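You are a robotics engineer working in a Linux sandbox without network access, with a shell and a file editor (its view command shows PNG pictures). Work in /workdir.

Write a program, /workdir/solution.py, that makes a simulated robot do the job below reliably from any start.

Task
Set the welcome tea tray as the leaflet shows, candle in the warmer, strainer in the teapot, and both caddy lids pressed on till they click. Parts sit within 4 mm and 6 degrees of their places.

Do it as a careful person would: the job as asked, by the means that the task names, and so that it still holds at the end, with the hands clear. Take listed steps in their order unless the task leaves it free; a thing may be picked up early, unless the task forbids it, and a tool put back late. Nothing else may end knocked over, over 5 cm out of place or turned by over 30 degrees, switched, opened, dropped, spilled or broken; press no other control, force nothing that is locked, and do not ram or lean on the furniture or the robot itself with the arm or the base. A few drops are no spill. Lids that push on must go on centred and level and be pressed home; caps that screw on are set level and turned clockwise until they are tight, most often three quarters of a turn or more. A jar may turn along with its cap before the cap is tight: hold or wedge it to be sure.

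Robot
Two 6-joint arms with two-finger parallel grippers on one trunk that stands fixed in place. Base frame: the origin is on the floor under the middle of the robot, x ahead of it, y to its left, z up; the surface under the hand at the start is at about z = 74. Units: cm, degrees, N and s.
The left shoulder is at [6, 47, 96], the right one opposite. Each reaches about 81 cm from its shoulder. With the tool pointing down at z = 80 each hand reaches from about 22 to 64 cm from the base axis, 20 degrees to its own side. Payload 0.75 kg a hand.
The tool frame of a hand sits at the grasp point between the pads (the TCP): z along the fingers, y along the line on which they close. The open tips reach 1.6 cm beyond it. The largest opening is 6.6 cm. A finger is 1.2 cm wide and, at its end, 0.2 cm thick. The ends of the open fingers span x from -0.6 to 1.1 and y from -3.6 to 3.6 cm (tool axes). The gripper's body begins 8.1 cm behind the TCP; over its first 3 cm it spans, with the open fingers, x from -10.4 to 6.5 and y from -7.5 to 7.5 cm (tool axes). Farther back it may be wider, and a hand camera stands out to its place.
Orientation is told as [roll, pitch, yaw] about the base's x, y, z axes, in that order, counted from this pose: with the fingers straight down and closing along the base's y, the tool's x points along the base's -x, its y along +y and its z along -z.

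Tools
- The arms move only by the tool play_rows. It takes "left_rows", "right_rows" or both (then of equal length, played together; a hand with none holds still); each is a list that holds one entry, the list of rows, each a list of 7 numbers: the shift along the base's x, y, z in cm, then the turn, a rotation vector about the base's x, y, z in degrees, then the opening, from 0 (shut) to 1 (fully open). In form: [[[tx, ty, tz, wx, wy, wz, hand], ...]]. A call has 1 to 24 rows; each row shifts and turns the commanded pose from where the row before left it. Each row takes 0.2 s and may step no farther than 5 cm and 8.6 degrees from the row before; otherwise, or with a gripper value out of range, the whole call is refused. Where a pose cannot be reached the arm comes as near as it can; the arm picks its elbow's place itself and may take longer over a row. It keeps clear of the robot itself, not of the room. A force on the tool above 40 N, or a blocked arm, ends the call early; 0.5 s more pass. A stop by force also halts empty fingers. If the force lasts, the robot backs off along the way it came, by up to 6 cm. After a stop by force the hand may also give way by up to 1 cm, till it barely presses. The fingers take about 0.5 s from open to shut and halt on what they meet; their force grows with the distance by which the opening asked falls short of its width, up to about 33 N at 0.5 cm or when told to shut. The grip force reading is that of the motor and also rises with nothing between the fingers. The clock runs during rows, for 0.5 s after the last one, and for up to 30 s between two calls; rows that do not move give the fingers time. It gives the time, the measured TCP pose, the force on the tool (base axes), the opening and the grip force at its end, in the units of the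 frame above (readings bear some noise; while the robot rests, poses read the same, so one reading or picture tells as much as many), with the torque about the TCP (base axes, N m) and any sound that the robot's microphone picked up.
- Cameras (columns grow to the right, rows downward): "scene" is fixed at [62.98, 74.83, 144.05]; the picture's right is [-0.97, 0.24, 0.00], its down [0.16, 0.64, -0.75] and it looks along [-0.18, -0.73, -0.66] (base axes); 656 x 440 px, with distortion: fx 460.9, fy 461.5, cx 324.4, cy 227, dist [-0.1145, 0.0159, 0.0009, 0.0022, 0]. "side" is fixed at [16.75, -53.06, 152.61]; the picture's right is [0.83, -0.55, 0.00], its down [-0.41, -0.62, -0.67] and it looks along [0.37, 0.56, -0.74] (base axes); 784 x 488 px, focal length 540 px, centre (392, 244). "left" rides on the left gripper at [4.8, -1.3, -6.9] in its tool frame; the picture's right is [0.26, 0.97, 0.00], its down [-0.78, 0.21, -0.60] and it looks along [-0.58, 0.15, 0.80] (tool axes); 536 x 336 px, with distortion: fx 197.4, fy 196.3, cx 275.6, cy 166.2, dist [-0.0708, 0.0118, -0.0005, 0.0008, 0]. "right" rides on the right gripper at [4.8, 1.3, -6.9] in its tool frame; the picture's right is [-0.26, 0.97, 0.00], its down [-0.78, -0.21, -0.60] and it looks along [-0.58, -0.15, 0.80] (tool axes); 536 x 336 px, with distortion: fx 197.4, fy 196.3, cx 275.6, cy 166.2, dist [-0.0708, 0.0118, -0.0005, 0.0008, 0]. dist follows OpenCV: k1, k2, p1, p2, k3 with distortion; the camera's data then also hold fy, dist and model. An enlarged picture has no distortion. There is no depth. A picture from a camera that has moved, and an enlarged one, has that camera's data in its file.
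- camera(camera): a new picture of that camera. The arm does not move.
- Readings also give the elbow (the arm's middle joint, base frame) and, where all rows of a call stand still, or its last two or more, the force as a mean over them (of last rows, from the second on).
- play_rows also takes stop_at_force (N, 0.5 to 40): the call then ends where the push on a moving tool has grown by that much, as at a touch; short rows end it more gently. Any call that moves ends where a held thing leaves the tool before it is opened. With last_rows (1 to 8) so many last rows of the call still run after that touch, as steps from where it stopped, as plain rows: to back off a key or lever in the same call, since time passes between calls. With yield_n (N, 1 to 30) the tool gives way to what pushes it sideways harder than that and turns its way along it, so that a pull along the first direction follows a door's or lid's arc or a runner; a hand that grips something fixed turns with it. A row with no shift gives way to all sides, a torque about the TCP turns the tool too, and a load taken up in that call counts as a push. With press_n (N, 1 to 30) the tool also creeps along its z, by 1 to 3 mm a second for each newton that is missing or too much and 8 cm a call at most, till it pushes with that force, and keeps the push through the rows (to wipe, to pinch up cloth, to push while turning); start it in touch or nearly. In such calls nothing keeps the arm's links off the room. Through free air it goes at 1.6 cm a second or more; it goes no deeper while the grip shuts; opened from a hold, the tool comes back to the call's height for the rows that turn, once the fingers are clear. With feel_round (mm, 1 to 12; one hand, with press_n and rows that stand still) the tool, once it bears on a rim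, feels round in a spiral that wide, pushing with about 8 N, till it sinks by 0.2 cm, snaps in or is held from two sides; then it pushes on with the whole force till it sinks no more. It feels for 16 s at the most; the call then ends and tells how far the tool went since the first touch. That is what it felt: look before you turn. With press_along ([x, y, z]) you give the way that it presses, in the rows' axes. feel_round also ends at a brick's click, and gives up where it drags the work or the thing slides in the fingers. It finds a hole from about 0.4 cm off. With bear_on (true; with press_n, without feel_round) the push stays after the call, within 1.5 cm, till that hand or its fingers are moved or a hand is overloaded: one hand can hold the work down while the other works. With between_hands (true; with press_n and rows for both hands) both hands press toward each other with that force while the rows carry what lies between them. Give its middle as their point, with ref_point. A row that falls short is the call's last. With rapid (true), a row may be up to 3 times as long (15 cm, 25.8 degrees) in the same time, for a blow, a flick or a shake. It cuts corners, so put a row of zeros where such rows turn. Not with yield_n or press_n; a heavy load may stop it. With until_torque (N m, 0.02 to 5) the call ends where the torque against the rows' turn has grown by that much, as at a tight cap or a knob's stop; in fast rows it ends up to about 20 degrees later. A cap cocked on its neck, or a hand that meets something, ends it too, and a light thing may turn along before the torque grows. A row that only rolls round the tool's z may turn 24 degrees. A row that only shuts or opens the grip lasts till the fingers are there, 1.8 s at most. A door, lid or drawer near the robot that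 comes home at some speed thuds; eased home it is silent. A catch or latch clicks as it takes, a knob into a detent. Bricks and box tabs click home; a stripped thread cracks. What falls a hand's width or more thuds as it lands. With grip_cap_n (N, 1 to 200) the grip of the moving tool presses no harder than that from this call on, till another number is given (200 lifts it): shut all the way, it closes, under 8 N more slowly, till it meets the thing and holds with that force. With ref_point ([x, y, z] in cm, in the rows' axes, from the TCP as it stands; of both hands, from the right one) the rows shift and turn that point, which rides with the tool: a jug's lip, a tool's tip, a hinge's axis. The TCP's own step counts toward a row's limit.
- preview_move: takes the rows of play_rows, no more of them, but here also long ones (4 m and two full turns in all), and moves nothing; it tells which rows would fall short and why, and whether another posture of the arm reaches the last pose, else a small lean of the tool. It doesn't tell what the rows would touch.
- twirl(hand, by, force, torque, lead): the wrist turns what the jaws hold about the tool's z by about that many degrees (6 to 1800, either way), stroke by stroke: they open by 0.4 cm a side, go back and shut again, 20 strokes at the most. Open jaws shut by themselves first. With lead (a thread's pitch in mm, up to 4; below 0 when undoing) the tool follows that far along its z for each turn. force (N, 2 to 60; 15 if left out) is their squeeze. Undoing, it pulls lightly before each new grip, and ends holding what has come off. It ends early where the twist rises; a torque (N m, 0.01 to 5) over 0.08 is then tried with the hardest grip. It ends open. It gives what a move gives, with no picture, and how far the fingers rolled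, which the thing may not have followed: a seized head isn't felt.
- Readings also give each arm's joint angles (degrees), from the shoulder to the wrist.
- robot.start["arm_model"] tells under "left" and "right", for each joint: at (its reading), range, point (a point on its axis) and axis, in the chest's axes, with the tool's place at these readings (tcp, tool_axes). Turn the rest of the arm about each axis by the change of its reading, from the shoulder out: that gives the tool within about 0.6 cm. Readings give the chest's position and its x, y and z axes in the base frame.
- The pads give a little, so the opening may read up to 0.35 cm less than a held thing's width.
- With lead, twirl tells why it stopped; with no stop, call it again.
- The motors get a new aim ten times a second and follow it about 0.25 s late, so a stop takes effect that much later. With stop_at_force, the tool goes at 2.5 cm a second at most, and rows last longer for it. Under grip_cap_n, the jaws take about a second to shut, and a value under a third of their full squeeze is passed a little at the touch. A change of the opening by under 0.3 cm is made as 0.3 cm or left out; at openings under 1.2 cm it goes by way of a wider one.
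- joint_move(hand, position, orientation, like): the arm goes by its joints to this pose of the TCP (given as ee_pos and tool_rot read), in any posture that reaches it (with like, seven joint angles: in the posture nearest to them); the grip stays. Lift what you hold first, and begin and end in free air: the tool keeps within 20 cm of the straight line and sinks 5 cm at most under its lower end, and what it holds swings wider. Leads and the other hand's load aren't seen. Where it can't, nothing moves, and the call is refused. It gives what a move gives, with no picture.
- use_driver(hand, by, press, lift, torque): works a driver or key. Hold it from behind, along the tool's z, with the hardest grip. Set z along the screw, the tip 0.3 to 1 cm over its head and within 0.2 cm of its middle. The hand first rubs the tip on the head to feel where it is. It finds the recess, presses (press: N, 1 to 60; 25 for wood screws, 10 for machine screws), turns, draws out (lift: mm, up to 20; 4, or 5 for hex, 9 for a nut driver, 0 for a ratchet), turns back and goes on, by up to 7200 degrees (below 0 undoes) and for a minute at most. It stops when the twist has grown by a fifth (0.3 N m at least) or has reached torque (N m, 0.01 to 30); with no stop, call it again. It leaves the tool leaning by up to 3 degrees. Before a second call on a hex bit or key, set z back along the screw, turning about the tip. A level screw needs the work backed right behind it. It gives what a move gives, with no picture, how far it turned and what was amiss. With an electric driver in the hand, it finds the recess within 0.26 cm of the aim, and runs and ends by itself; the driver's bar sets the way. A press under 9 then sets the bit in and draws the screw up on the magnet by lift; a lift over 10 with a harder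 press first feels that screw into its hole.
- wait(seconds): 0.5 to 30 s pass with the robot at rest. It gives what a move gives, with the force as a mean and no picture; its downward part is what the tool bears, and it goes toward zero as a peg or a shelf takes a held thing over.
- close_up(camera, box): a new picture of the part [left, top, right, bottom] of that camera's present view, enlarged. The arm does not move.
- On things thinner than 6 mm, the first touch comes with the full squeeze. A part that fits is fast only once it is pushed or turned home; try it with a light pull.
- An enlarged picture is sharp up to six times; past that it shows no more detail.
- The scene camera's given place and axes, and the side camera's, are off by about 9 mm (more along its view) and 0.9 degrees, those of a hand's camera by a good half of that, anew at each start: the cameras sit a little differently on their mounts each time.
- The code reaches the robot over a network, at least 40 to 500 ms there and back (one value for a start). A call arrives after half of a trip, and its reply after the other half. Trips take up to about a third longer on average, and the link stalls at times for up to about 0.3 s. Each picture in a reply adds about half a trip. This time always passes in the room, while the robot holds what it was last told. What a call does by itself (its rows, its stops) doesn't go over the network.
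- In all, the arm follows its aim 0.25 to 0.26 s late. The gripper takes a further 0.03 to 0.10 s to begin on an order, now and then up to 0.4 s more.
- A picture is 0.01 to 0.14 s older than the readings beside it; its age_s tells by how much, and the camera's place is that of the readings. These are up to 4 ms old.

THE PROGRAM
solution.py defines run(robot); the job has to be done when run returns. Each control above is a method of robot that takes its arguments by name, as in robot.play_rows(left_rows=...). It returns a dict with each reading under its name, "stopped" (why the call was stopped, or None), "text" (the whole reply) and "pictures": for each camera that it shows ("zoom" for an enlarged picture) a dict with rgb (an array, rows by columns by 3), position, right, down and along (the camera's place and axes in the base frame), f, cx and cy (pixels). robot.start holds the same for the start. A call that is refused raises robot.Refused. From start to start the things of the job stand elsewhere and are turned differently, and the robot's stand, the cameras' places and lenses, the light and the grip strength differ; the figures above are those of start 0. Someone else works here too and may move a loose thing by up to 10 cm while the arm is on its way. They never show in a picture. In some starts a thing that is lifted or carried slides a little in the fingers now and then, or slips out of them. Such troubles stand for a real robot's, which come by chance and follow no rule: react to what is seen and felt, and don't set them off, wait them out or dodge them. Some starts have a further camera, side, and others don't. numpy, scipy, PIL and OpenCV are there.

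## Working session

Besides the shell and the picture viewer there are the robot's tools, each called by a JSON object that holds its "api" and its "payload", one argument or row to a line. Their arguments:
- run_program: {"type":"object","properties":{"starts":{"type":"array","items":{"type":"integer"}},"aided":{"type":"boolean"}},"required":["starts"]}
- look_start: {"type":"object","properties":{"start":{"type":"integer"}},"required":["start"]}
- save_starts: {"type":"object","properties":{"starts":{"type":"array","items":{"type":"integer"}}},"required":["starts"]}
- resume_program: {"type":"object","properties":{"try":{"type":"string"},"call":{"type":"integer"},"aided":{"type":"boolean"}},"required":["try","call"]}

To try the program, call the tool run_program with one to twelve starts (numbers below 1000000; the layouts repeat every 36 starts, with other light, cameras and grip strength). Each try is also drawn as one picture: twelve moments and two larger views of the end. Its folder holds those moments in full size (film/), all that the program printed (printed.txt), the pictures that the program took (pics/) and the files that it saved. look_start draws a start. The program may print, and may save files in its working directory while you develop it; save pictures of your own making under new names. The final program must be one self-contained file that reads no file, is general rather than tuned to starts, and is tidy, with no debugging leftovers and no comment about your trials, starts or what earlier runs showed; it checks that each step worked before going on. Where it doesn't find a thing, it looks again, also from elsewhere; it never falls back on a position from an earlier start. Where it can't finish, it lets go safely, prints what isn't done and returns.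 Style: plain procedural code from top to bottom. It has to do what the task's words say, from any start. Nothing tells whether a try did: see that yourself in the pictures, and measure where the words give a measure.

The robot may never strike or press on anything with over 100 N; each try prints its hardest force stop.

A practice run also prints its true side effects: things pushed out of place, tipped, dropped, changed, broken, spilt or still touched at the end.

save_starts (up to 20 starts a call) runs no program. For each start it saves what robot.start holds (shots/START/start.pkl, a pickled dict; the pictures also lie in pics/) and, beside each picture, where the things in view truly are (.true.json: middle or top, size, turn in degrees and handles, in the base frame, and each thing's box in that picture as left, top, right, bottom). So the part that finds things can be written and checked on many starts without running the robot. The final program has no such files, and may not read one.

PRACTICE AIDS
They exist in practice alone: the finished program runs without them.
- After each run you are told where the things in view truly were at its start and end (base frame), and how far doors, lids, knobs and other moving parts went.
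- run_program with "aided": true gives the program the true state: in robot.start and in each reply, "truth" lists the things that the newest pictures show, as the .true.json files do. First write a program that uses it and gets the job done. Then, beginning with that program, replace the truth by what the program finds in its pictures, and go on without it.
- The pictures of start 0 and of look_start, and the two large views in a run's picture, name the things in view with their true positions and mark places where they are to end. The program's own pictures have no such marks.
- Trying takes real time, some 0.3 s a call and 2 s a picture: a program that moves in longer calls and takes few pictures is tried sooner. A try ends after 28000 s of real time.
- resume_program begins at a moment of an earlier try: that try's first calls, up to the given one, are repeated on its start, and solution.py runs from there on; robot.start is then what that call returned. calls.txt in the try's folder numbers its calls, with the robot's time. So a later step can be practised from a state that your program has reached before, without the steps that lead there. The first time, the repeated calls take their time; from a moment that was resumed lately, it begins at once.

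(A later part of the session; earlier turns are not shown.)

```bash
cd /workdir; cat src/a_base.py src/b_shapes.py src/d_arms.py
```

```text
import collections
import functools

import cv2
import numpy as np
from scipy.spatial.transform import Rotation

# Units: cm, degrees, N. Poses are 4 x 4 matrices in the base frame.

TABLE = 74.0
UP = np.array([0.0, 0.0, 1.0])


# ------------------------------------------------------------------ poses

def pose(R=np.eye(3), p=(0, 0, 0)):
    T = np.zeros(np.shape(R)[:-2] + (4, 4))
    T[..., :3, :3], T[..., :3, 3], T[..., 3, 3] = R, p, 1
    return T


def rot(axis, degrees):
    c, s = np.cos(np.radians(degrees)), np.sin(np.radians(degrees))
    i, j, k = (0, 1, 2) if axis == "z" else (2, 0, 1)
    R = np.zeros(np.shape(degrees) + (3, 3))
    R[..., i, i], R[..., i, j], R[..., j, i], R[..., j, j], R[..., k, k] = c, -s, s, c, 1
    return R


def inverse(T):
    return pose(T[:3, :3].T, -T[:3, :3].T @ T[:3, 3])


def apply(T, points):
    """Points moved by one pose, or a list of points moved by each of several poses."""
    return points @ T[..., :3, :3].swapaxes(-1, -2) + (T[:3, 3] if T.ndim == 2 else T[..., None, :3, 3])


def nudged(T, step):
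    """T shifted by step[:3] and turned about its own origin by the rotation vector step[3:]."""
    return pose(Rotation.from_rotvec(step[3:], degrees=True).as_matrix() @ T[:3, :3], T[:3, 3] + step[:3])


def difference(A, B):
    """The step that takes B to A."""
    return np.r_[A[:3, 3] - B[:3, 3], Rotation.from_matrix(A[:3, :3] @ B[:3, :3].T).as_rotvec(degrees=True)]


def unit(v):
    return v / (np.linalg.norm(v, axis=-1, keepdims=True) + 1e-12)


def heading(v):
    return np.degrees(np.arctan2(v[1], v[0]))


def wrap(degrees):
    return (degrees + 180) % 360 - 180


def lean(T):
    return np.degrees(np.arccos(np.clip(T[2, 2], -1, 1)))


def upright(x, y, z=TABLE, yaw=0.0):
    return pose(rot("z", yaw), (x, y, z))



def raised(T, height):
    return pose(T[..., :3, :3], T[..., :3, 3] + UP * height)


def levelled(T):
    """T turned about its origin, the shortest way, till its z points up."""
    turn = unit(np.cross(T[:3, 2], UP)) * lean(T)
    return nudged(T, np.r_[0, 0, 0, turn])

# ------------------------------------------------------------------ the parts
# Cross sections as (radius, height over the foot), from the foot's middle outward and up.
# A third number marks a corner that shows as a circle in pictures.

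PROFILES = {
    "warmer": [(0, 0), (4.5, 0), (4.59, 0.08, 1), (4.59, 4.12, 1), (4.53, 4.2), (4.24, 4.2, 1), (4.22, 4.1),
               (4.22, 0.8, 1), (2.02, 0.8, 1), (2.0, 0.4, 1), (0, 0.4)],
    "candle": [(0, 0), (1.82, 0), (1.89, 0.05, 1), (1.89, 1.6, 1), (0, 1.6)],
    "ring": [(3.9, 0), (4.1, 0), (4.1, 0.7), (4.6, 0.7), (4.6, 0.87, 1), (3.35, 0.87, 1), (3.35, 1.7, 1),
             (3.16, 1.7, 1), (3.1, 1.6), (3.1, 0.87, 1), (1.98, 0.87, 1), (1.98, 0.7), (3.9, 0.7)],
    "teapot": [(0, 0), (3.0, 0), (3.0, 0.8), (3.9, 1.5), (4.54, 2.5), (4.78, 3.6), (4.66, 4.75), (4.15, 5.82),
               (3.46, 6.65), (3.0, 6.93), (3.0, 7.4, 1), (2.56, 7.4, 1), (2.56, 6.5), (4.2, 3.6), (2.6, 1.0), (0, 1.0)],
    "strainer": [(0, 0), (2.25, 0), (2.35, 0.18, 1), (2.35, 4.0), (3.0, 4.0), (3.0, 4.18, 1), (2.46, 4.18),
                 (2.46, 5.0, 1), (2.19, 5.0, 1), (2.19, 0.2), (0, 0.2)],
    "lid": [(0, 0), (2.1, 0), (2.1, 0.7), (2.7, 0.7, 1), (2.7, 1.0, 1), (0.72, 1.6), (0.8, 2.8, 1), (0.5, 3.1, 1),
            (0, 3.1)],
    "caddy": [(0, 0), (2.12, 0), (2.19, 0.08, 1), (2.19, 4.74, 1), (2.08, 4.76), (2.02, 5.9), (1.97, 6.0, 1), (0, 6.0)],
    "cap": [(2.15, 0), (2.35, 0, 1), (2.35, 1.46, 1), (2.21, 1.6, 1), (0, 1.6), (0, 1.4), (2.15, 1.4)],
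    "cup": [(0, 0), (2.0, 0), (2.09, 0.1, 1), (2.09, 1.05), (2.68, 1.96), (2.89, 5.2, 1), (2.59, 5.2, 1), (2.4, 2.2),
            (1.8, 1.3), (0, 1.3)],
    "milk": [(0, 0), (1.35, 0, 1), (1.7, 2.42), (1.82, 2.42), (1.82, 2.5, 1), (0, 2.5)],
}
# The teapot's handle and spout as tubes in its x-z plane: (x, z, radius). The handle points along x.
TUBES = [[(4.3, 5.6, 0.5), (6.3, 5.9, 0.5), (7.4, 5.3, 0.5), (7.8, 4.2, 0.5), (7.3, 3.0, 0.5), (6.0, 2.4, 0.5),
          (4.4, 2.2, 0.5)],
         [(-4.4, 3.4, 0.9), (-6.0, 4.8, 0.68), (-6.7, 7.0, 0.45)]]

# The tray: x along its length, from the warmer's end to the caddies' end.
TRAY_HALF, TRAY_RIM, TRAY_TOP, TRAY_DECK, TRAY_FLOOR = (14.6, 10.1), 0.55, 2.1, 1.56, 0.82
RECESSES = {"warmer": (-8.03, 3.6, 4.68), "green": (3.03, 5.03, 2.28), "red": (10.13, 5.03, 2.28),
            "cup 1": (2.02, -5.2, 2.19), "cup 2": (9.92, -5.2, 2.19),
            "milk 1": (-10.85, -6.2, 1.55), "milk 2": (-5.23, -6.2, 1.55)}
DOT = 1.62
# For each place: what it is on, how high over that thing's foot, and how high the rim is that leads into it.
SEATS = {name: ("tray", TRAY_FLOOR, TRAY_DECK - TRAY_FLOOR) for name in RECESSES}
SEATS.update({"candle": ("warmer", 0.4, 0.4), "ring": ("warmer", 3.5, 0.7), "teapot": ("ring", 0.87, 0.83),
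              "strainer": ("teapot", 3.4, 4.0), "lid": ("strainer", 4.3, 0.7),
              "cap 1": ("green", 4.75, 1.25), "cap 2": ("red", 4.75, 1.25)})
HANDLE_TURN = -60.0
CLICK = 0.15  # a caddy's lid goes down by this much as it clicks
GRAIN = 0.04

# A finger in the tool frame. Cross sections: z, x from and to, inner and outer face beyond half the opening.
FINGER = np.array([(1.6, -0.12, 0.98, -0.05, 0.15), (-3.3, -1.95, 1.9, 0.4, 2.4), (-4.7, -2.6, 2.9, 0.55, 2.85),
                   (-7.2, -2.3, 2.3, 0.7, 2.85)])
# Its three edges that the hand's camera sees against the background.
FINGER_EDGES = np.array([[(-0.14, -0.08, 1.6), (-2.32, 0.52, -4.43)], [(0.76, 0.18, 1.6), (1.52, 1.72, -2.06)],
                         [(-0.1, -0.07, 1.6), (1.0, -0.06, 1.6)]])
# The rest of the hand as balls (x, y, z, radius): rail, motor, wrist, camera, and the box on its stalk.
BALLS = np.array([(x, y, -8.4, 1.4) for x in (-1.7, 1.7) for y in np.linspace(-6.4, 6.4, 7)]
                 + [(-1.3, 0, -11.5, 3.2), (0, 0, -15.5, 3.2), (0, 0, -20, 4.0)]
                 + [(5.3, y, -8.1, 1.1) for y in (-1.3, 1.3)]
                 + [(x, y, z, 1.4) for x, z in ((-5.5, -12), (-8, -11.7), (-10.1, -10.8)) for y in (-1.1, 1.1)])
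OPEN = 6.6


def section(kind):
    return np.array([corner[:2] for corner in PROFILES[kind]], float)


@functools.cache
def extent(kind):
    """Radius and height of the upright cylinder that holds the thing."""
    if kind == "tray":
        return float(np.hypot(*TRAY_HALF)), TRAY_TOP
    radius, height = section(kind).max(0)
    return (8.4 if kind == "teapot" else radius), height


@functools.cache
def depth_table(kind, roofed):
    """Signed distance to the surface, by height and radius, with a border of 1 cm."""
    size = np.ceil((section(kind).max(0) + 2) / GRAIN).astype(int)
    full = np.zeros(size[::-1], np.uint8)
    cv2.fillPoly(full, [np.round((section(kind) + (0, 1)) / GRAIN).astype(np.int32)], 1)
    table = (cv2.distanceTransform(1 - full, cv2.DIST_L2, 5) - cv2.distanceTransform(full, cv2.DIST_L2, 5)) * GRAIN
    return np.minimum.accumulate(table[::-1])[::-1] if roofed else table


def tube_distance(tube, P):
    best = np.full(P.shape[:-1], np.inf)
    for (x0, z0, r0), (x1, z1, r1) in zip(tube, tube[1:]):
        dx, dz = P[..., 0] - x0, P[..., 2] - z0
        t = np.clip((dx * (x1 - x0) + dz * (z1 - z0)) / ((x1 - x0) ** 2 + (z1 - z0) ** 2), 0, 1)
        gap = np.sqrt((dx - t * (x1 - x0)) ** 2 + P[..., 1] ** 2 + (dz - t * (z1 - z0)) ** 2)
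        best = np.minimum(best, gap - r0 - t * (r1 - r0))
    return best


def distance(kind, P, roofed=False):
    """Signed distance from points in the thing's frame to its surface. Roofed, all below an overhang is inside."""
    if kind == "tray":
        x, y, z = P[..., 0], P[..., 1], P[..., 2]
        out = np.maximum(abs(x) - TRAY_HALF[0], abs(y) - TRAY_HALF[1])
        hole = functools.reduce(np.maximum, [r - np.hypot(x - u, y - v) for u, v, r in RECESSES.values()])
        hollow = np.minimum(np.maximum(z - TRAY_DECK, np.minimum(hole, z - TRAY_FLOOR)), -out - TRAY_RIM)
        return np.maximum(np.maximum(out, z - TRAY_TOP), hollow)
    table = depth_table(kind, roofed)
    r, z = np.hypot(P[..., 0], P[..., 1]) / GRAIN, (P[..., 2] + 1) / GRAIN
    i, j = np.clip(z, 0, table.shape[0] - 1), np.minimum(r, table.shape[1] - 1)
    gap = table[np.rint(i).astype(int), np.rint(j).astype(int)] + np.hypot(z - i, r - j) * GRAIN * 0.8
    if kind == "teapot":
        for tube in TUBES:
            for floor in (-np.inf, 5.0, 6.8) if roofed else (-np.inf,):
                gap = np.minimum(gap, tube_distance(tube, np.maximum(P, (-np.inf, -np.inf, floor))))
    return gap


def circle(x, y, z, radius, step):
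    a = np.linspace(0, 2 * np.pi, int(np.clip(2 * np.pi * radius / step, 10, 110)), endpoint=False)
    return (np.c_[x + radius * np.cos(a), y + radius * np.sin(a), np.full(len(a), z)],
            np.c_[-np.sin(a), np.cos(a), np.zeros(len(a))])


def along(a, b, step):
    count = int(np.clip(np.linalg.norm(np.subtract(b, a)) / step, 1, 60))
    return a + np.outer((np.arange(count) + 0.5) / count, np.subtract(b, a))


def tray_edges(eye, step):
    parts = []
    for name, (u, v, r) in RECESSES.items():
        parts += [circle(u, v, TRAY_DECK, r, step), circle(u, v, TRAY_FLOOR, r, step)]
        if name in ("green", "red"):
            parts.append(circle(u, v, TRAY_FLOOR + 0.02, DOT, step))
    corners = np.array([(1, 1), (-1, 1), (-1, -1), (1, -1), (1, 1)]) * TRAY_HALF
    for a, b in zip(corners, corners[1:]):
        facing = unit(a + b) @ (eye[:2] - a) > 0
        line = along(np.r_[a, 0 if facing else TRAY_TOP], np.r_[b, 0 if facing else TRAY_TOP], 1.5 * step)
        parts.append((line, np.tile(unit(np.r_[b - a, 0]), (len(line), 1))))
    return parts


def round_edges(kind, eye, step):
    parts = [circle(0, 0, corner[1], corner[0], step) for corner in PROFILES[kind] if len(corner) == 3]
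    points, reach, bearing = section(kind), np.hypot(eye[0], eye[1]), np.arctan2(eye[1], eye[0])
    top = points[:, 1].argmax()
    for k in range(1, top):
        a, b = points[k], points[k + 1]
        if b[1] - a[1] < 0.3:
            continue
        rz = along(a, b, step)
        slope = np.tile(unit(b - a), (len(rz), 1))
        if kind == "teapot" and 2 <= k <= top - 3:
            t = np.linalg.norm(rz - a, axis=1, keepdims=True) / np.linalg.norm(b - a)
            slope = unit((1 - t) * unit(b - points[k - 1]) + t * unit(points[k + 2] - a))
        cosine = (slope[:, 1] * rz[:, 0] - slope[:, 0] * (rz[:, 1] - eye[2])) / (slope[:, 1] * reach + 1e-9)
        rz, slope, cosine = (w[abs(cosine) < 0.98] for w in (rz, slope, cosine))
        for side in (-1, 1):
            c, s = np.cos(bearing + side * np.arccos(cosine)), np.sin(bearing + side * np.arccos(cosine))
            parts.append((np.c_[rz[:, 0] * c, rz[:, 0] * s, rz[:, 1]],
                          np.c_[slope[:, 0] * c, slope[:, 0] * s, slope[:, 1]]))
    for tube in TUBES if kind == "teapot" else []:
        for a, b in zip(tube, tube[1:]):
            xzr = along(a, b, step)
            middle = np.c_[xzr[:, 0], np.zeros(len(xzr)), xzr[:, 1]]
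            way = np.tile(unit(np.array([b[0] - a[0], 0, b[1] - a[1]])), (len(xzr), 1))
            across = unit(np.cross(way, middle - eye)) * xzr[:, 2:]
            parts += [(middle + across, way), (middle - across, way)]
    return parts


def finger_edges(step):
    parts = []
    for side in (-1, 1):
        for a, b in (FINGER_EDGES + (0, OPEN / 2, 0)) * (1, side, 1):
            line = along(a, b, step)
            parts.append((line, np.tile(unit(b - a), (len(line), 1))))
    return parts


def finger_sections(heights, width):
    """The corners of both fingers' cross sections at these heights: (finger, height, corner, xyz)."""
    x0, x1, y0, y1 = (np.interp(-heights, -FINGER[:, 0], FINGER[:, k]) for k in range(1, 5))
    corners = np.array([(x, y + width / 2, heights) for x, y in ((x0, y0), (x1, y0), (x1, y1), (x0, y1))])
    return np.array([corners.transpose(2, 0, 1) * (1, side, 1) for side in (-1, 1)])


# ------------------------------------------------------------------ the arms
# The motors sag and stick, so each joint is told more than it is to go: ARMS keeps what it was last told ("aim"),
# where it reads ("q") and by how much it sags. "errors" are what the cameras tell about the readings: six joint
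# offsets, and six numbers of slack in the tool's own frame.

HANDS = ("left", "right")
SIDE = {"left": -1, "right": 1}
SHOULDER = {"left": np.array([6.0, 47.0, 96.0]), "right": np.array([6.0, -47.0, 96.0])}
UPPER_ARM, BEND, FOREARM, HAND = np.hypot(30, 6), np.degrees(np.arctan2(6, 30)), 30.0, 20.0
LOWEST = np.array([-170, -100, 19, -170, 10, -170])
HIGHEST = np.array([170, 69.8, 170, 170, 122, 170])
SAG = np.array([0, 1.1, 0.6, 0, 0.1, 0])
STICK = np.array([0.22, 0.72, 0.42, 0.18, 0.18, 0.25])
STIFFNESS = np.array([0.75, 4.6, 4.0, 0.18, 0.65, 0.18])  # N m per degree
DOWN = np.diag([-1.0, 1.0, -1.0])
ARMS, SOUNDS = {}, []


class Trouble(Exception):
    """A step did not go as planned."""


def arm_poses(hand, q):
    """The elbow's place and the tool's pose for joint angles."""
    waist = rot("z", SIDE[hand] * q[..., 0])
    elbow = SHOULDER[hand] + (waist @ rot("y", q[..., 1] + BEND))[..., 2] * UPPER_ARM
    forearm = waist @ rot("y", q[..., 1] + q[..., 2])
    R = forearm @ rot("z", SIDE[hand] * q[..., 3]) @ rot("y", q[..., 4]) @ rot("z", SIDE[hand] * q[..., 5])
    return elbow, pose(R, elbow + forearm[..., 2] * FOREARM + R[..., 2] * HAND)


def joint_angles(hand, T):
    """Joint angles for tool poses; the arm is straight where a pose is too far."""
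    x, y, z = np.moveaxis(T[..., :3, 3] - HAND * T[..., :3, 2] - SHOULDER[hand], -1, 0)
    elbow = np.arccos(np.clip((x * x + y * y + z * z - UPPER_ARM ** 2 - FOREARM ** 2) / (2 * UPPER_ARM * FOREARM), -1, 1))
    shoulder = np.arctan2(np.hypot(x, y), z) - np.arctan2(FOREARM * np.sin(elbow), UPPER_ARM + FOREARM * np.cos(elbow))
    waist, shoulder, elbow = np.degrees([np.arctan2(y, x), shoulder, elbow])
    M = (rot("z", waist) @ rot("y", shoulder + elbow)).swapaxes(-1, -2) @ T[..., :3, :3]
    twist, pitch, roll = np.degrees([np.arctan2(M[..., 1, 2], M[..., 0, 2]), np.arccos(np.clip(M[..., 2, 2], -1, 1)),
                                     np.arctan2(M[..., 2, 1], -M[..., 2, 0])])
    return np.stack([SIDE[hand] * waist, shoulder - BEND, elbow + BEND, SIDE[hand] * twist, pitch, SIDE[hand] * roll], -1)


def true_tool(hand, q=None, errors=None):
    """Where the fingers truly are at these readings."""
    errors = ARMS[hand]["errors"] if errors is None else errors
    return arm_poses(hand, (ARMS[hand]["q"] if q is None else q) + errors[:6])[1] @ nudged(np.eye(4), errors[6:])


def readings_for(hand, T):
    """The readings at which the fingers truly have these poses."""
    errors = ARMS[hand]["errors"]
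    return joint_angles(hand, T @ inverse(nudged(np.eye(4), errors[6:]))) - errors[:6]


def within_reach(hand, T):
    """Readings for the pose, or for the nearest one toward the shoulder that the arm can take."""
    back = unit((SHOULDER[hand] - T[:3, 3] + HAND * T[:3, 2]) * (1, 1, 0))
    q = readings_for(hand, pose(np.tile(T[:3, :3], (200, 1, 1)), T[:3, 3] + np.outer(np.arange(200) * 0.05, back)))
    return np.clip(q[np.argmax((q[:, 2] >= LOWEST[2]) & (q[:, 1] <= HIGHEST[1]))], LOWEST - 3, HIGHEST + 3)


def tool_pose(place, azimuth, tilt=0.0):
    """Fingers down, closing level, then tilted toward the azimuth. The camera is on the far side from it."""
    return pose(rot("z", azimuth) @ rot("y", -tilt) @ DOWN, place)


def take_readings(reply):
    if reply.get("heard"):
        SOUNDS.append(str(reply["heard"]))
    for hand, arm in ARMS.items():
        if hand + "_ee_pos" not in reply:
            continue
        R = Rotation.from_euler("xyz", reply[hand + "_tool_rot"], degrees=True).as_matrix() @ DOWN
        arm["read"], arm["width"] = pose(R, reply[hand + "_ee_pos"]), reply[hand + "_width"]
        q = np.delete(np.array(reply[hand + "_joint angles"], float), 2)
        poses = arm_poses(hand, q + np.vstack([np.zeros(6), 0.1 * np.eye(6)]))[1]
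        weights = np.array([30, 30, 30, 8, 8, 8])
        J = np.array([difference(T, poses[0]) * 10 * weights for T in poses[1:]]).T
        arm["q"] = q + np.linalg.solve(J.T @ J + 100 * np.eye(6), J.T @ (difference(arm["read"], poses[0]) * weights))
    return reply


def eased(length):
    """Positions along a way, a step of 1 at the most, that speed up and slow down gently."""
    count = 2
    while True:
        k = np.arange(count)
        steps = np.minimum(1, np.minimum(0.2 + 0.3 * k, 0.06 + 0.1 * k[::-1] + 0.045 * k[::-1] ** 2))
        if steps.sum() >= length:
            return np.cumsum(steps) * length / steps.sum()
        count += 1


def rows_through(hand, aims, pace):
    """Rows that take the arm through these aims, in calls of at most 24, each with the aim at its end."""
    fine = np.vstack([np.linspace(a, b, 8, endpoint=False) for a, b in zip(aims, aims[1:])] + [aims[-1]])
    poses = arm_poses(hand, fine)[1]
    shifts = np.linalg.norm(np.diff(poses[:, :3, 3], axis=0), axis=1)
    turns = Rotation.from_matrix(poses[1:, :3, :3] @ poses[:-1, :3, :3].swapaxes(1, 2)).magnitude()
    sizes = np.max([shifts / 4.3, np.degrees(turns) / 7.6, abs(np.diff(fine, axis=0)).max(1) / 12], 0)
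    way = np.r_[0, np.cumsum(sizes / pace + 1e-9)]
    count = int(way[-1] / 19.5) + 1
    calls, last = [], poses[0]
    for k in range(count):
        marks = k * way[-1] / count + eased(way[-1] / count)
        q = np.array([np.interp(marks, way, fine[:, j]) for j in range(6)]).T
        rows = []
        for T in arm_poses(hand, q)[1]:
            rows.append(difference(T, last).tolist() + [ARMS[hand]["opening"]])
            last = T
        calls.append((rows, q[-1]))
    return calls


def play(robot, hand, rows, **options):
    reply = take_readings(robot.play_rows(**{hand + "_rows": [rows]}, **options))
    if reply["stopped"]:
        ARMS[hand]["aim"], ARMS[hand]["astray"] = ARMS[hand]["q"] - ARMS[hand]["sag"], True
    return reply


def aim_through(robot, hand, aims, pace):
    for rows, aim in rows_through(hand, [ARMS[hand]["aim"]] + aims, pace):
        ARMS[hand]["aim"] = aim
        reply = play(robot, hand, rows)
        if reply["stopped"]:
            raise Trouble(f"the {hand} arm was {reply['stopped']}")
    return reply


def move(robot, hand, way, pace=1.0, free=True):
    """Takes the joints through these readings. Only a move through free air tells about the sag."""
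    arm = ARMS[hand]
    start, lead, aims = arm["q"], arm["aim"] - arm["q"] + arm["sag"], []
    for before, q in zip([start] + list(way), way):
        moving = abs(q - before) > 0.02
        lead = np.where(moving, STICK * np.sign(q - before), lead)
        if before is start:
            aims.append(start - arm["sag"] + lead)
        aims.append(np.clip(q - arm["sag"] + lead, LOWEST - 4, HIGHEST + (4, 0.1, 4, 4, 4, 4)))
    aim_through(robot, hand, aims, pace)
    if free:
        lag = arm["q"] - arm["aim"]
        followed = moving & ((arm["q"] - start) * np.sign(lead) > 0.03) | (abs(q - start) > 3)
        sag = np.where(followed, lag + lead.clip(-STICK, STICK), np.clip(arm["sag"], lag - STICK, lag + STICK))
        sag = np.where(moving & ~followed, lag + np.sign(lead) * (STICK - 0.1), sag)
        arm["sag"] = arm["sag"] + (sag - arm["sag"]) * np.clip(0.35 + abs(sag - arm["sag"]) / 2, 0, 0.85)


def straight_way(hand, start, goal):
    step = difference(goal, start)
    count = int(max(np.linalg.norm(step[:3]) / 1.5, np.linalg.norm(step[3:]) / 8)) + 1
    return [within_reach(hand, nudged(start, step * k / count)) for k in range(1, count + 1)]


def levers(hand, q, point):
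    """A point of the tool: its place, and how far it goes for one degree of each joint."""
    places = apply(true_tool(hand, q + np.vstack([np.zeros(6), 0.1 * np.eye(6)])), point[None])[:, 0]
    return places[0], (places[1:] - places[0]).T * 10


def push_offsets(hand, q, point, force):
    """How far beyond their readings the joints are to be told to go for a push straight down at this point."""
    return -np.degrees(levers(hand, q, point)[1][2]) / 100 * force / STIFFNESS


def rise_by(robot, hand, height, pace=0.5):
    move(robot, hand, straight_way(hand, true_tool(hand), raised(true_tool(hand), height)), pace)


def way_to(hand, goal, point):
    """A straight way that brings a point of the tool to its place in the goal; if short, with the wrist at rest."""
    q, place = ARMS[hand]["q"].copy(), apply(goal, point)
    if np.linalg.norm(apply(true_tool(hand), point) - place) < 2:
        for _ in range(4):
            here, J = levers(hand, q, point)
            q[:3] += np.linalg.solve(J[:, :3].T @ J[:, :3] + 2e-4 * np.eye(3), J[:, :3].T @ (place - here))
        T = true_tool(hand, q)
        if (np.linalg.norm(difference(T, goal)[3:]) < 1.8 and np.linalg.norm(apply(T, point) - place) < 0.03
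                and q[2] > LOWEST[2] - 3 and q[1] < HIGHEST[1] + 0.3):
            return [q]
    return straight_way(hand, true_tool(hand), goal)


def steer(robot, hand, goal, point, sideways=0.05, upward=0.12, tries=6):
    """Moves till the point of the tool reads as near to its place as asked. Gives what is left over."""
    for attempt in range(tries + 1):
        miss = apply(true_tool(hand), point) - apply(goal, point)
        turn = np.linalg.norm(difference(true_tool(hand), goal)[3:])
        if attempt == tries or np.hypot(*miss[:2]) < sideways and abs(miss[2]) < upward and turn < 2.2:
            return miss
        move(robot, hand, way_to(hand, goal, point), 0.5)


def set_fingers(robot, hand, width, force=200):
    ARMS[hand]["opening"] = float(np.clip(width / OPEN, 0, 1))
    return play(robot, hand, [[0, 0, 0, 0, 0, 0, ARMS[hand]["opening"]]] * 2, grip_cap_n=force)


def go_by_joints(robot, hand, T):
    """A move to a pose that is given outright, so that the arm's aim is known again."""
    arm, q = ARMS[hand], joint_angles(hand, T)
    angles = Rotation.from_matrix(T[:3, :3] @ DOWN).as_euler("xyz", degrees=True)
    take_readings(robot.joint_move(hand=hand, position=T[:3, 3].tolist(), orientation=angles.tolist(),
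                                   like=np.insert(q, 2, 0).tolist()))
    arm.update(aim=q, sag=SAG.copy(), astray=False)
```

```bash
cd /workdir; cat src/e_world.py src/f_find.py
```

```text
# ------------------------------------------------------------------ what is known about the table
# One Kalman filter holds both arms' errors and the poses of all things, so each picture of a hand's camera
# calibrates the arm and locates the things at once. A held thing is kept apart, as its pose in the tool.

KINDS = {"tray": "tray", "warmer": "warmer", "candle": "candle", "ring": "ring", "teapot": "teapot",
         "strainer": "strainer", "lid": "lid", "green": "caddy", "red": "caddy", "cap 1": "cap", "cap 2": "cap",
         "cup 1": "cup", "cup 2": "cup", "milk 1": "milk", "milk 2": "milk"}
SLOTS = {"left": slice(0, 12), "right": slice(12, 24)}
SLOTS.update({name: slice(24 + 6 * k, 30 + 6 * k) for k, name in enumerate(KINDS)})
OFFSETS = np.array([1.2, 1.2, 2.0, 2.5, 3.0, 3.0])
SLACK = np.array([0.14, 0.14, 0.12, 0.3, 0.3, 0.3])
THINGS, WORLD = {}, {}


def spread(sideways, upward, tilt, turn):
    return np.diag(np.square([sideways, sideways, upward, tilt, tilt, turn]))


def forget(name, doubt):
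    WORLD["doubt"][SLOTS[name]] = 0
    WORLD["doubt"][:, SLOTS[name]] = 0
    WORLD["doubt"][SLOTS[name], SLOTS[name]] = doubt


def loosen(thing, sideways, upward=0.0, tilt=0.0, turn=0.0):
    slot = SLOTS[thing["name"]]
    WORLD["doubt"][slot, slot] += spread(sideways, upward, tilt, turn if thing["kind"] in ("tray", "teapot") else 0)


def put_on_map(name, T, sideways=0.3, upward=0.01, tilt=0.05, beside=None):
    """Enters a thing with so much doubt; beside another thing, on top of the doubt about where that one is."""
    thing = THINGS.setdefault(name, {"name": name, "kind": KINDS[name], "seat": None, "clicked": False})
    thing.update(pose=T, lost=False, held=False, askew=tilt > 1)
    forget(name, np.zeros((6, 6)))
    if beside not in (None, name):
        own, other = (slice(SLOTS[each].start, SLOTS[each].start + 2) for each in (name, beside))
        WORLD["doubt"][own] = WORLD["doubt"][other]
        WORLD["doubt"][:, own] = WORLD["doubt"][:, other]
    turn = 15 * sideways if name in ("tray", "teapot") else 0.01
    WORLD["doubt"][SLOTS[name], SLOTS[name]] += spread(sideways, upward, tilt, turn)
    return thing


def held_thing():
    return next((thing for thing in THINGS.values() if thing["held"]), None)


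def standing(*but):
    return [thing for thing in THINGS.values() if not thing["held"] and not any(thing is other for other in but)]


def seated_in(place):
    return next((thing for thing in THINGS.values() if thing["seat"] == place), None)


def things_on(thing):
    return [other for other in THINGS.values() if other["seat"] and SEATS[other["seat"]][0] == thing["name"]]


def riders(thing):
    """What stays in or on a thing while it is carried: the candle, or a lid that has clicked."""
    return [other for other in things_on(thing) if other["kind"] == "candle" or other["clicked"]]


def place_of(place):
    """The pose that a thing has in this place, on its support as that stands or, if it is to move, will stand."""
    support, height, _ = SEATS[place]
    stays = support == "tray" or seated_in(support) or (seated_in(place) or place == "candle") and support in THINGS
    under = levelled(THINGS[support]["pose"]) if stays else place_of(support)
    x, y = RECESSES[place][:2] if place in RECESSES else (0, 0)
    return upright(*apply(under, np.array([x, y, height])), heading(THINGS["tray"]["pose"][:, 0]) + HANDLE_TURN)


def camera_pose(view, errors=None):
    return true_tool(view["hand"], view["q"], errors) @ ARMS[view["hand"]]["mount"]


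def take_view(robot, hand):
    view = make_view(robot.camera(camera=hand)["pictures"][hand])
    view.update(hand=hand, tool=ARMS[hand]["read"])
    return view


def prepare(view):
    arm = ARMS[view["hand"]]
    view["q"] = joint_angles(view["hand"], view["read"] @ inverse(arm["read mount"]))
    view["pose"] = camera_pose(view)
    draw_fingers(view, arm["mount"], arm["width"])
    return view


def calibrate_mount(hand, views):
    """Finds where the camera sits, as read and in truth, from pictures in which the open fingers stay put."""
    mounts = np.median([inverse(view["tool"]) @ view["read"] for view in views], 0)
    read = pose(Rotation.from_matrix(mounts[:3, :3]).as_matrix(), mounts[:3, 3])
    view = {key: views[0][key] for key in ("rgb", "f", "scale", "centre", "dist")}
    view.update(pose=read, log=np.median([each["log"] for each in views], 0),
                fingers=np.full_like(views[0]["fingers"], FAR))
    fingers, doubt = [{"name": "fingers", "kind": "fingers", "pose": np.eye(4)}], spread(0.35, 0.45, 0.35, 0.35)
    search(view, view, fingers, fingers, doubt, 2000)
    fit_edges(view, fingers, fingers, [view], [read], doubt, (3, 2, 2))
    ARMS[hand].update({"read mount": read, "mount": view["pose"]})


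def agreement(found):
    """The share of all edge points that were found."""
    return sum(share * count for share, count in found.values()) / (sum(count for _, count in found.values()) + 10)


def observe(view, tries=500):
    """Takes one view into the filter. Gives each shown thing's share of edges found, and their number."""
    arm, slot = ARMS[view["hand"]], SLOTS[view["hand"]]
    way = difference(view["read"], arm.get("last look", np.eye(4)))
    keep = 0.97 * np.exp(-np.linalg.norm(way[:3]) / 12 - np.linalg.norm(way[3:]) / 40)
    S, slack = WORLD["doubt"], slice(slot.start + 6, slot.stop)
    arm["last look"] = view["read"]
    arm["errors"][6:] *= keep
    S[slack] *= keep
    S[:, slack] *= keep
    S[slack, slack] += np.diag((1 - keep ** 2) * SLACK ** 2)
    view["pose"] = camera_pose(view)
    eye = view["pose"][:3, 3]
    near = [thing for thing in standing() if np.linalg.norm(thing["pose"][:3, 3] - eye) < 55]
    for thing in THINGS.values():
        if thing["held"]:
            thing["pose"] = true_tool(view["hand"], view["q"]) @ thing["grip"]
    blocking = [thing for thing in THINGS.values() if not thing["lost"]]
    shown = [thing for thing in near if not thing["lost"] and len(outline(view, thing, [], 8.0)[0]) > 3]
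    if not shown:
        return {}
    H = np.zeros((6 + 6 * len(shown), len(S)))
    H[:6, slot] = np.array([difference(camera_pose(view, arm["errors"] + 0.01 * e), view["pose"]) * 100
                            for e in np.eye(12)]).T
    for k, thing in enumerate(shown):
        loosen(thing, 0.012, 0.004, 0.02, 0.03)
        H[6 + 6 * k:12 + 6 * k, SLOTS[thing["name"]]] = np.eye(6)
    loose, before = [view] + shown, H @ S @ H.T
    expected = [item["pose"] for item in loose]
    search(view, view, shown, blocking, before[:6, :6] + spread(0.1, 0.1, 0.1, 0.1), tries)
    after, found = fit_edges(view, shown, blocking, loose, expected, before)
    step = np.concatenate([difference(item["pose"], T) for item, T in zip(loose, expected)])
    if agreement(found) < 0.4:
        for item, T in zip(loose, expected):
            item["pose"] = T
        return found
    gain = np.linalg.solve(before, H @ S).T
    for hand in HANDS:
        ARMS[hand]["errors"] += gain[SLOTS[hand]] @ step
    for thing in standing(*shown):
        thing["pose"] = nudged(thing["pose"], gain[SLOTS[thing["name"]]] @ step)
    S -= gain @ (before - after) @ gain.T
    S[:] = (S + S.T) / 2
    return found


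def refit(views, thing, doubt, tries=0):
    """Fits one thing to views whose poses are taken as known. Gives the share of its edges that were found."""
    things, found = [other for other in THINGS.values() if not other["lost"]], {}
    for k, view in enumerate(views):
        expected = thing["pose"]
        if tries and not found:
            search(view, thing, [thing], things, doubt, tries)
        doubt, shares = fit_edges(view, [thing], things, [thing], [expected], doubt)
        doubt = doubt + spread(0.15, 0.05, 0.1, 0.1)
        found.update({k: share for share in shares.values()})
    return agreement(found)


# ------------------------------------------------------------------ finding things afresh

AREA = np.array([(22.0, -60.0), (88.0, 52.0)])
# The circles (radius, height) by which a kind of thing is spotted.
CIRCLES = {"warmer": [(4.59, 4.2), (4.24, 4.2)], "teapot": [(3.0, 7.4), (2.56, 7.4)],
           "ring": [(4.6, 0.9), (1.98, 0.9)], "cup": [(2.89, 5.1), (2.59, 5.1)], "strainer": [(3.0, 4.2), (2.19, 5.1)],
           "caddy": [(1.99, 6.0)], "lid": [(2.7, 0.9)], "cap": [(2.3, 1.6)], "milk": [(1.82, 2.5)],
           "candle": [(1.89, 1.6)]}
# Where on a thing to take its colour (radius, height), and that colour beside the table's, in logarithms:
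# red less green, blue less green, brightness.
COLOURS = {"warmer": ([(1, 0.4), (3, 0.8), (4.59, 2), (4.22, 3)], (-0.16, -0.01, -0.1)),
           "teapot": ([(4.66, 4.75), (4.15, 5.82), (2.8, 7.4)], (-0.17, 0.0, 0.1)),
           "ring": ([(2.5, 0.87), (4, 0.87)], (-0.04, 0.09, 0.1)),
           "cup": ([(2.75, 5.2), (2.78, 3.5), (2.55, 4.4)], (-0.03, 0.05, 0.25)),
           "strainer": ([(2.35, 2), (2.3, 5), (2.75, 4.18), (2.19, 4)], (-0.03, 0.09, 0.1)),
           "green": ([(2.19, 0.7), (2.19, 4.1)], (-0.4, -0.26, -0.9)),
           "red": ([(2.19, 0.7), (2.19, 4.1)], (0.7, 0.0, -0.9)),
           "lid": ([(1.7, 1.31), (2.3, 1.13)], (-0.17, 0.01, 0.25)),
           "cap": ([(0.8, 1.6), (1.7, 1.6)], (0.17, -0.62, -0.2)),
           "milk": ([(1.2, 2.5), (1.5, 2.5)], (-0.4, 0.5, -0.15)),
           "candle": ([(0.8, 1.6), (1.4, 1.6)], (-0.02, 0.04, 0.55))}


def grid(area, cell, height):
    x, y = np.meshgrid(np.arange(area[0, 0], area[1, 0], cell), np.arange(area[0, 1], area[1, 1], cell), indexing="ij")
    return np.stack([x, y, np.full_like(x, height)], -1).astype(np.float32)


def colours_at(view, points):
    """Colours beside the table's, and which of the points are in sight."""
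    pixels = project(view, points)
    r, g, b = np.moveaxis(np.log(lookup(view["rgb"], pixels) + np.float32(8)), -1, 0)
    colours = np.stack([r - g, b - g, (r + g + b) / 3], -1) - ARMS[view["hand"]].get("table", 0)
    return colours, in_sight(view, points, pixels)


def learn_table_colour(hand, views):
    ARMS[hand]["table"] = 0
    samples = [colours_at(view, grid(np.array([(30, -42), (72, 42)]), 1.0, TABLE)) for view in views]
    ARMS[hand]["table"] = np.median(np.vstack([colours[seen] for colours, seen in samples]), 0)


@functools.cache
def tray_templates():
    x, y = np.mgrid[-19:19.1:0.8, -19:19.1:0.8] - 0.1
    templates = []
    for yaw in range(0, 360, 6):
        u, v = np.moveaxis(np.stack([x, y], -1) @ rot("z", yaw)[:2, :2], -1, 0)
        out = np.maximum(abs(u) - TRAY_HALF[0], abs(v) - TRAY_HALF[1])
        floor = np.any([np.hypot(u - a, v - b) < r for name, (a, b, r) in RECESSES.items() if KINDS[name] != "caddy"], 0)
        wood, cork = (out < 0) - 1.5 * ((out > 0) & (out < 2.5)), (out < 0) * (floor - 0.25)
        templates.append((yaw, np.dstack([wood, 2 * cork]).astype(np.float32) / float((out < 0).sum())))
    return templates


def spot_tray(view):
    """The likeliest pose of the tray in this view, by its brown wood and the cork in its recesses, and a score."""
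    points = grid(AREA + [(-19, -19), (19, 19)], 0.8, TABLE + TRAY_DECK)
    colours, seen = colours_at(view, points)
    wood = np.clip(colours[..., 0] / 0.07 - 0.8, 0, 1) * seen
    cork = wood * np.clip(colours[..., 2] / 0.2 + 1.6, 0, 1)
    image, best = np.dstack([wood - 0.4 * seen, cork]).astype(np.float32), (-1, None)
    for yaw, template in tray_templates():
        _, score, _, (j, i) = cv2.minMaxLoc(cv2.matchTemplate(image, template, cv2.TM_CCORR))
        if score > best[0]:
            best = score, upright(*points[i + 24, j + 24, :2], yaw=yaw)
    return best


def edge_field(views, points):
    """Edge directions in a level plane as doubled angles, summed over the views, and how many views see each point."""
    field, count = np.zeros(points.shape[:2] + (2,), np.float32), np.zeros(points.shape[:2], np.float32)
    for view in views:
        pixels = project(view, points)
        steep = unit(view["pose"][:3, 3].astype(np.float32) - points)[..., 2]
        seen = cv2.erode(in_sight(view, points, pixels).astype(np.float32), np.ones((3, 3))) * steep ** 2
        image = cv2.GaussianBlur(lookup(view["log"], pixels), (0, 0), 0.6)
        gx, gy = cv2.Sobel(image, -1, 0, 1) / 8, cv2.Sobel(image, -1, 1, 0) / 8
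        xx, yy, xy = (np.einsum("ijk,ijk->ij", a, b) for a, b in ((gx, gx), (gy, gy), (gx, gy)))
        field += np.dstack([xx - yy, 2 * xy]) * (seen / (xx + yy + 0.035 ** 2))[..., None]
        count += seen
    return field, count


def circle_spots(views, kinds, area, floor, cell=0.22):
    """For each kind the places, best first, where the views show its circles."""
    fields, spots = {}, {}
    for kind in kinds:
        score = 0
        for radius, height in CIRCLES[kind]:
            points = grid(area, cell, floor + height)
            if height not in fields:
                fields[height] = edge_field(views, points)
            field, count = fields[height]
            x, y = np.mgrid[-25:26, -25:26] * cell
            band, angle = np.exp(-0.5 * ((np.hypot(x, y) - radius) / 0.12) ** 2), 2 * np.arctan2(y, x)
            band /= band.sum()
            match = sum(cv2.filter2D(field[..., k], -1, band * wave(angle)) for k, wave in enumerate((np.cos, np.sin)))
            score = score + match / (cv2.filter2D(count, -1, band) + 0.25) / len(CIRCLES[kind])
        peaks = np.argwhere((score == cv2.dilate(score, np.ones((9, 9)))) & (score > 0.15))
        peaks = sorted(peaks, key=lambda peak: -score[tuple(peak)])[:14]
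        spots[kind] = [(float(score[tuple(peak)]), points[tuple(peak)][:2]) for peak in peaks]
    return spots


def colour_match(views, thing):
    """From 1 where the thing's place has its colour down to 0."""
    probes, colour = COLOURS.get(thing["name"]) or COLOURS[thing["kind"]]
    points = np.vstack([circle(0, 0, z, r, 0.5)[0] for r, z in probes])
    points, taken = apply(thing["pose"], points), []
    for view in views:
        colours, seen = colours_at(view, points)
        if seen.any():
            taken.append(colours[seen][~hidden(points[seen], view["pose"][:3, 3], [thing])])
    if sum(map(len, taken)) < 5:
        return 0.0
    miss = np.vstack(taken) - colour
    tolerance = 0.045 + 0.3 * np.hypot(*colour[:2])
    return float(np.exp(-0.5 * ((miss[:, :2] ** 2).sum(1) / tolerance ** 2 + (miss[:, 2] / 0.5) ** 2)).mean())


def teapot_turn(views, T):
    """T turned so that handle and spout lie where the views show green and their edges."""
    middles = np.vstack([along(np.array(a), np.array(b), 0.3) for tube in TUBES for a, b in zip(tube, tube[1:])])
    middles = middles[abs(middles[:, 0]) > 5.2]
    turns = T @ pose(rot("z", np.arange(0, 360, 2.0)))
    points, score = apply(turns, np.c_[middles[:, 0], np.zeros(len(middles)), middles[:, 1]]), 0
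    body = {"kind": "teapot", "pose": T}
    for view in views:
        colours, seen = colours_at(view, points)
        green = np.exp(-0.5 * ((colours[..., :2] - COLOURS["teapot"][1][:2]) ** 2).sum(-1) / 0.07 ** 2)
        score = score + np.where(seen, green, 0.4).mean(1)
    return turns[np.argmax(score)]


def overlaps(thing, others):
    own = section(thing["kind"])[:, 0].max()
    for other in others:
        if other["kind"] == "tray":
            local = apply(inverse(other["pose"]), thing["pose"][:3, 3])
            if local[2] < 0.3 and (abs(local[:2]) < np.add(TRAY_HALF, own - 0.8)).all():
                return True
        elif np.linalg.norm((thing["pose"] - other["pose"])[:2, 3]) < own + section(other["kind"])[:, 0].max() - 0.9:
            return True
    return False


def spot_things(views, names, area=AREA, floor=TABLE):
    """Looks for these things standing on a level. Gives the poses of those that the views show."""
    spots, guesses = circle_spots(views, {KINDS[name] for name in names}, area, floor), []
    others = [thing for thing in standing() if thing["name"] not in names and not thing["lost"]]
    for name in names:
        for score, (x, y) in spots[KINDS[name]]:
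            guess = {"name": name, "kind": KINDS[name], "pose": upright(x, y, floor)}
            if not overlaps(guess, others):
                guesses.append((score * colour_match(views, guess) ** 0.5, guess))
    chosen = {}
    for score, guess in sorted(guesses, key=lambda pair: -pair[0]):
        if score > 0.17 and guess["name"] not in chosen and not overlaps(guess, chosen.values()):
            chosen[guess["name"]] = dict(guess, score=score)
    if "teapot" in chosen:
        chosen["teapot"]["pose"] = teapot_turn(views, chosen["teapot"]["pose"])
    return chosen


def map_clutter(views):
    """Marks where something other than the job's things stands: no view shows bare table there."""
    points = grid(AREA, 0.5, TABLE)
    bare, seen_by = np.zeros(points.shape[:2]), np.zeros(points.shape[:2])
    for view in views:
        colours, seen = colours_at(view, points)
        seen &= unit(view["pose"][:3, 3] - points)[..., 2] > 0.5
        bare += seen & (np.hypot(colours[..., 0], colours[..., 1]) < 0.06) & (abs(colours[..., 2] + 0.2) < 0.5)
        seen_by += seen
    taken = bare < 0.12 * seen_by + 0.5
    front = np.argmax((~taken).mean(1) > 0.4)
    for thing in standing():
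        local = apply(inverse(thing["pose"]), points)
        taken &= np.min([distance(thing["kind"], local + UP * z) for z in np.arange(0.3, 8)], 0) > 1.3
        taken &= np.hypot(local[..., 0], local[..., 1]) > (5 if thing["kind"] == "teapot" else 0)
        taken &= np.hypot(local[..., 0], local[..., 1]) > extent(thing["kind"])[0] * (thing["kind"] not in ("tray", "teapot"))
    taken[:front + 3] = False
    taken = cv2.morphologyEx(taken.astype(np.uint8), cv2.MORPH_OPEN, np.ones((2, 2), np.uint8))
    taken = cv2.morphologyEx(taken, cv2.MORPH_CLOSE, np.ones((5, 5), np.uint8))
    WORLD.update(clutter=cv2.distanceTransform(1 - taken, cv2.DIST_L2, 5) * 0.5 - 0.5, front=float(points[front, 0, 0]))
```

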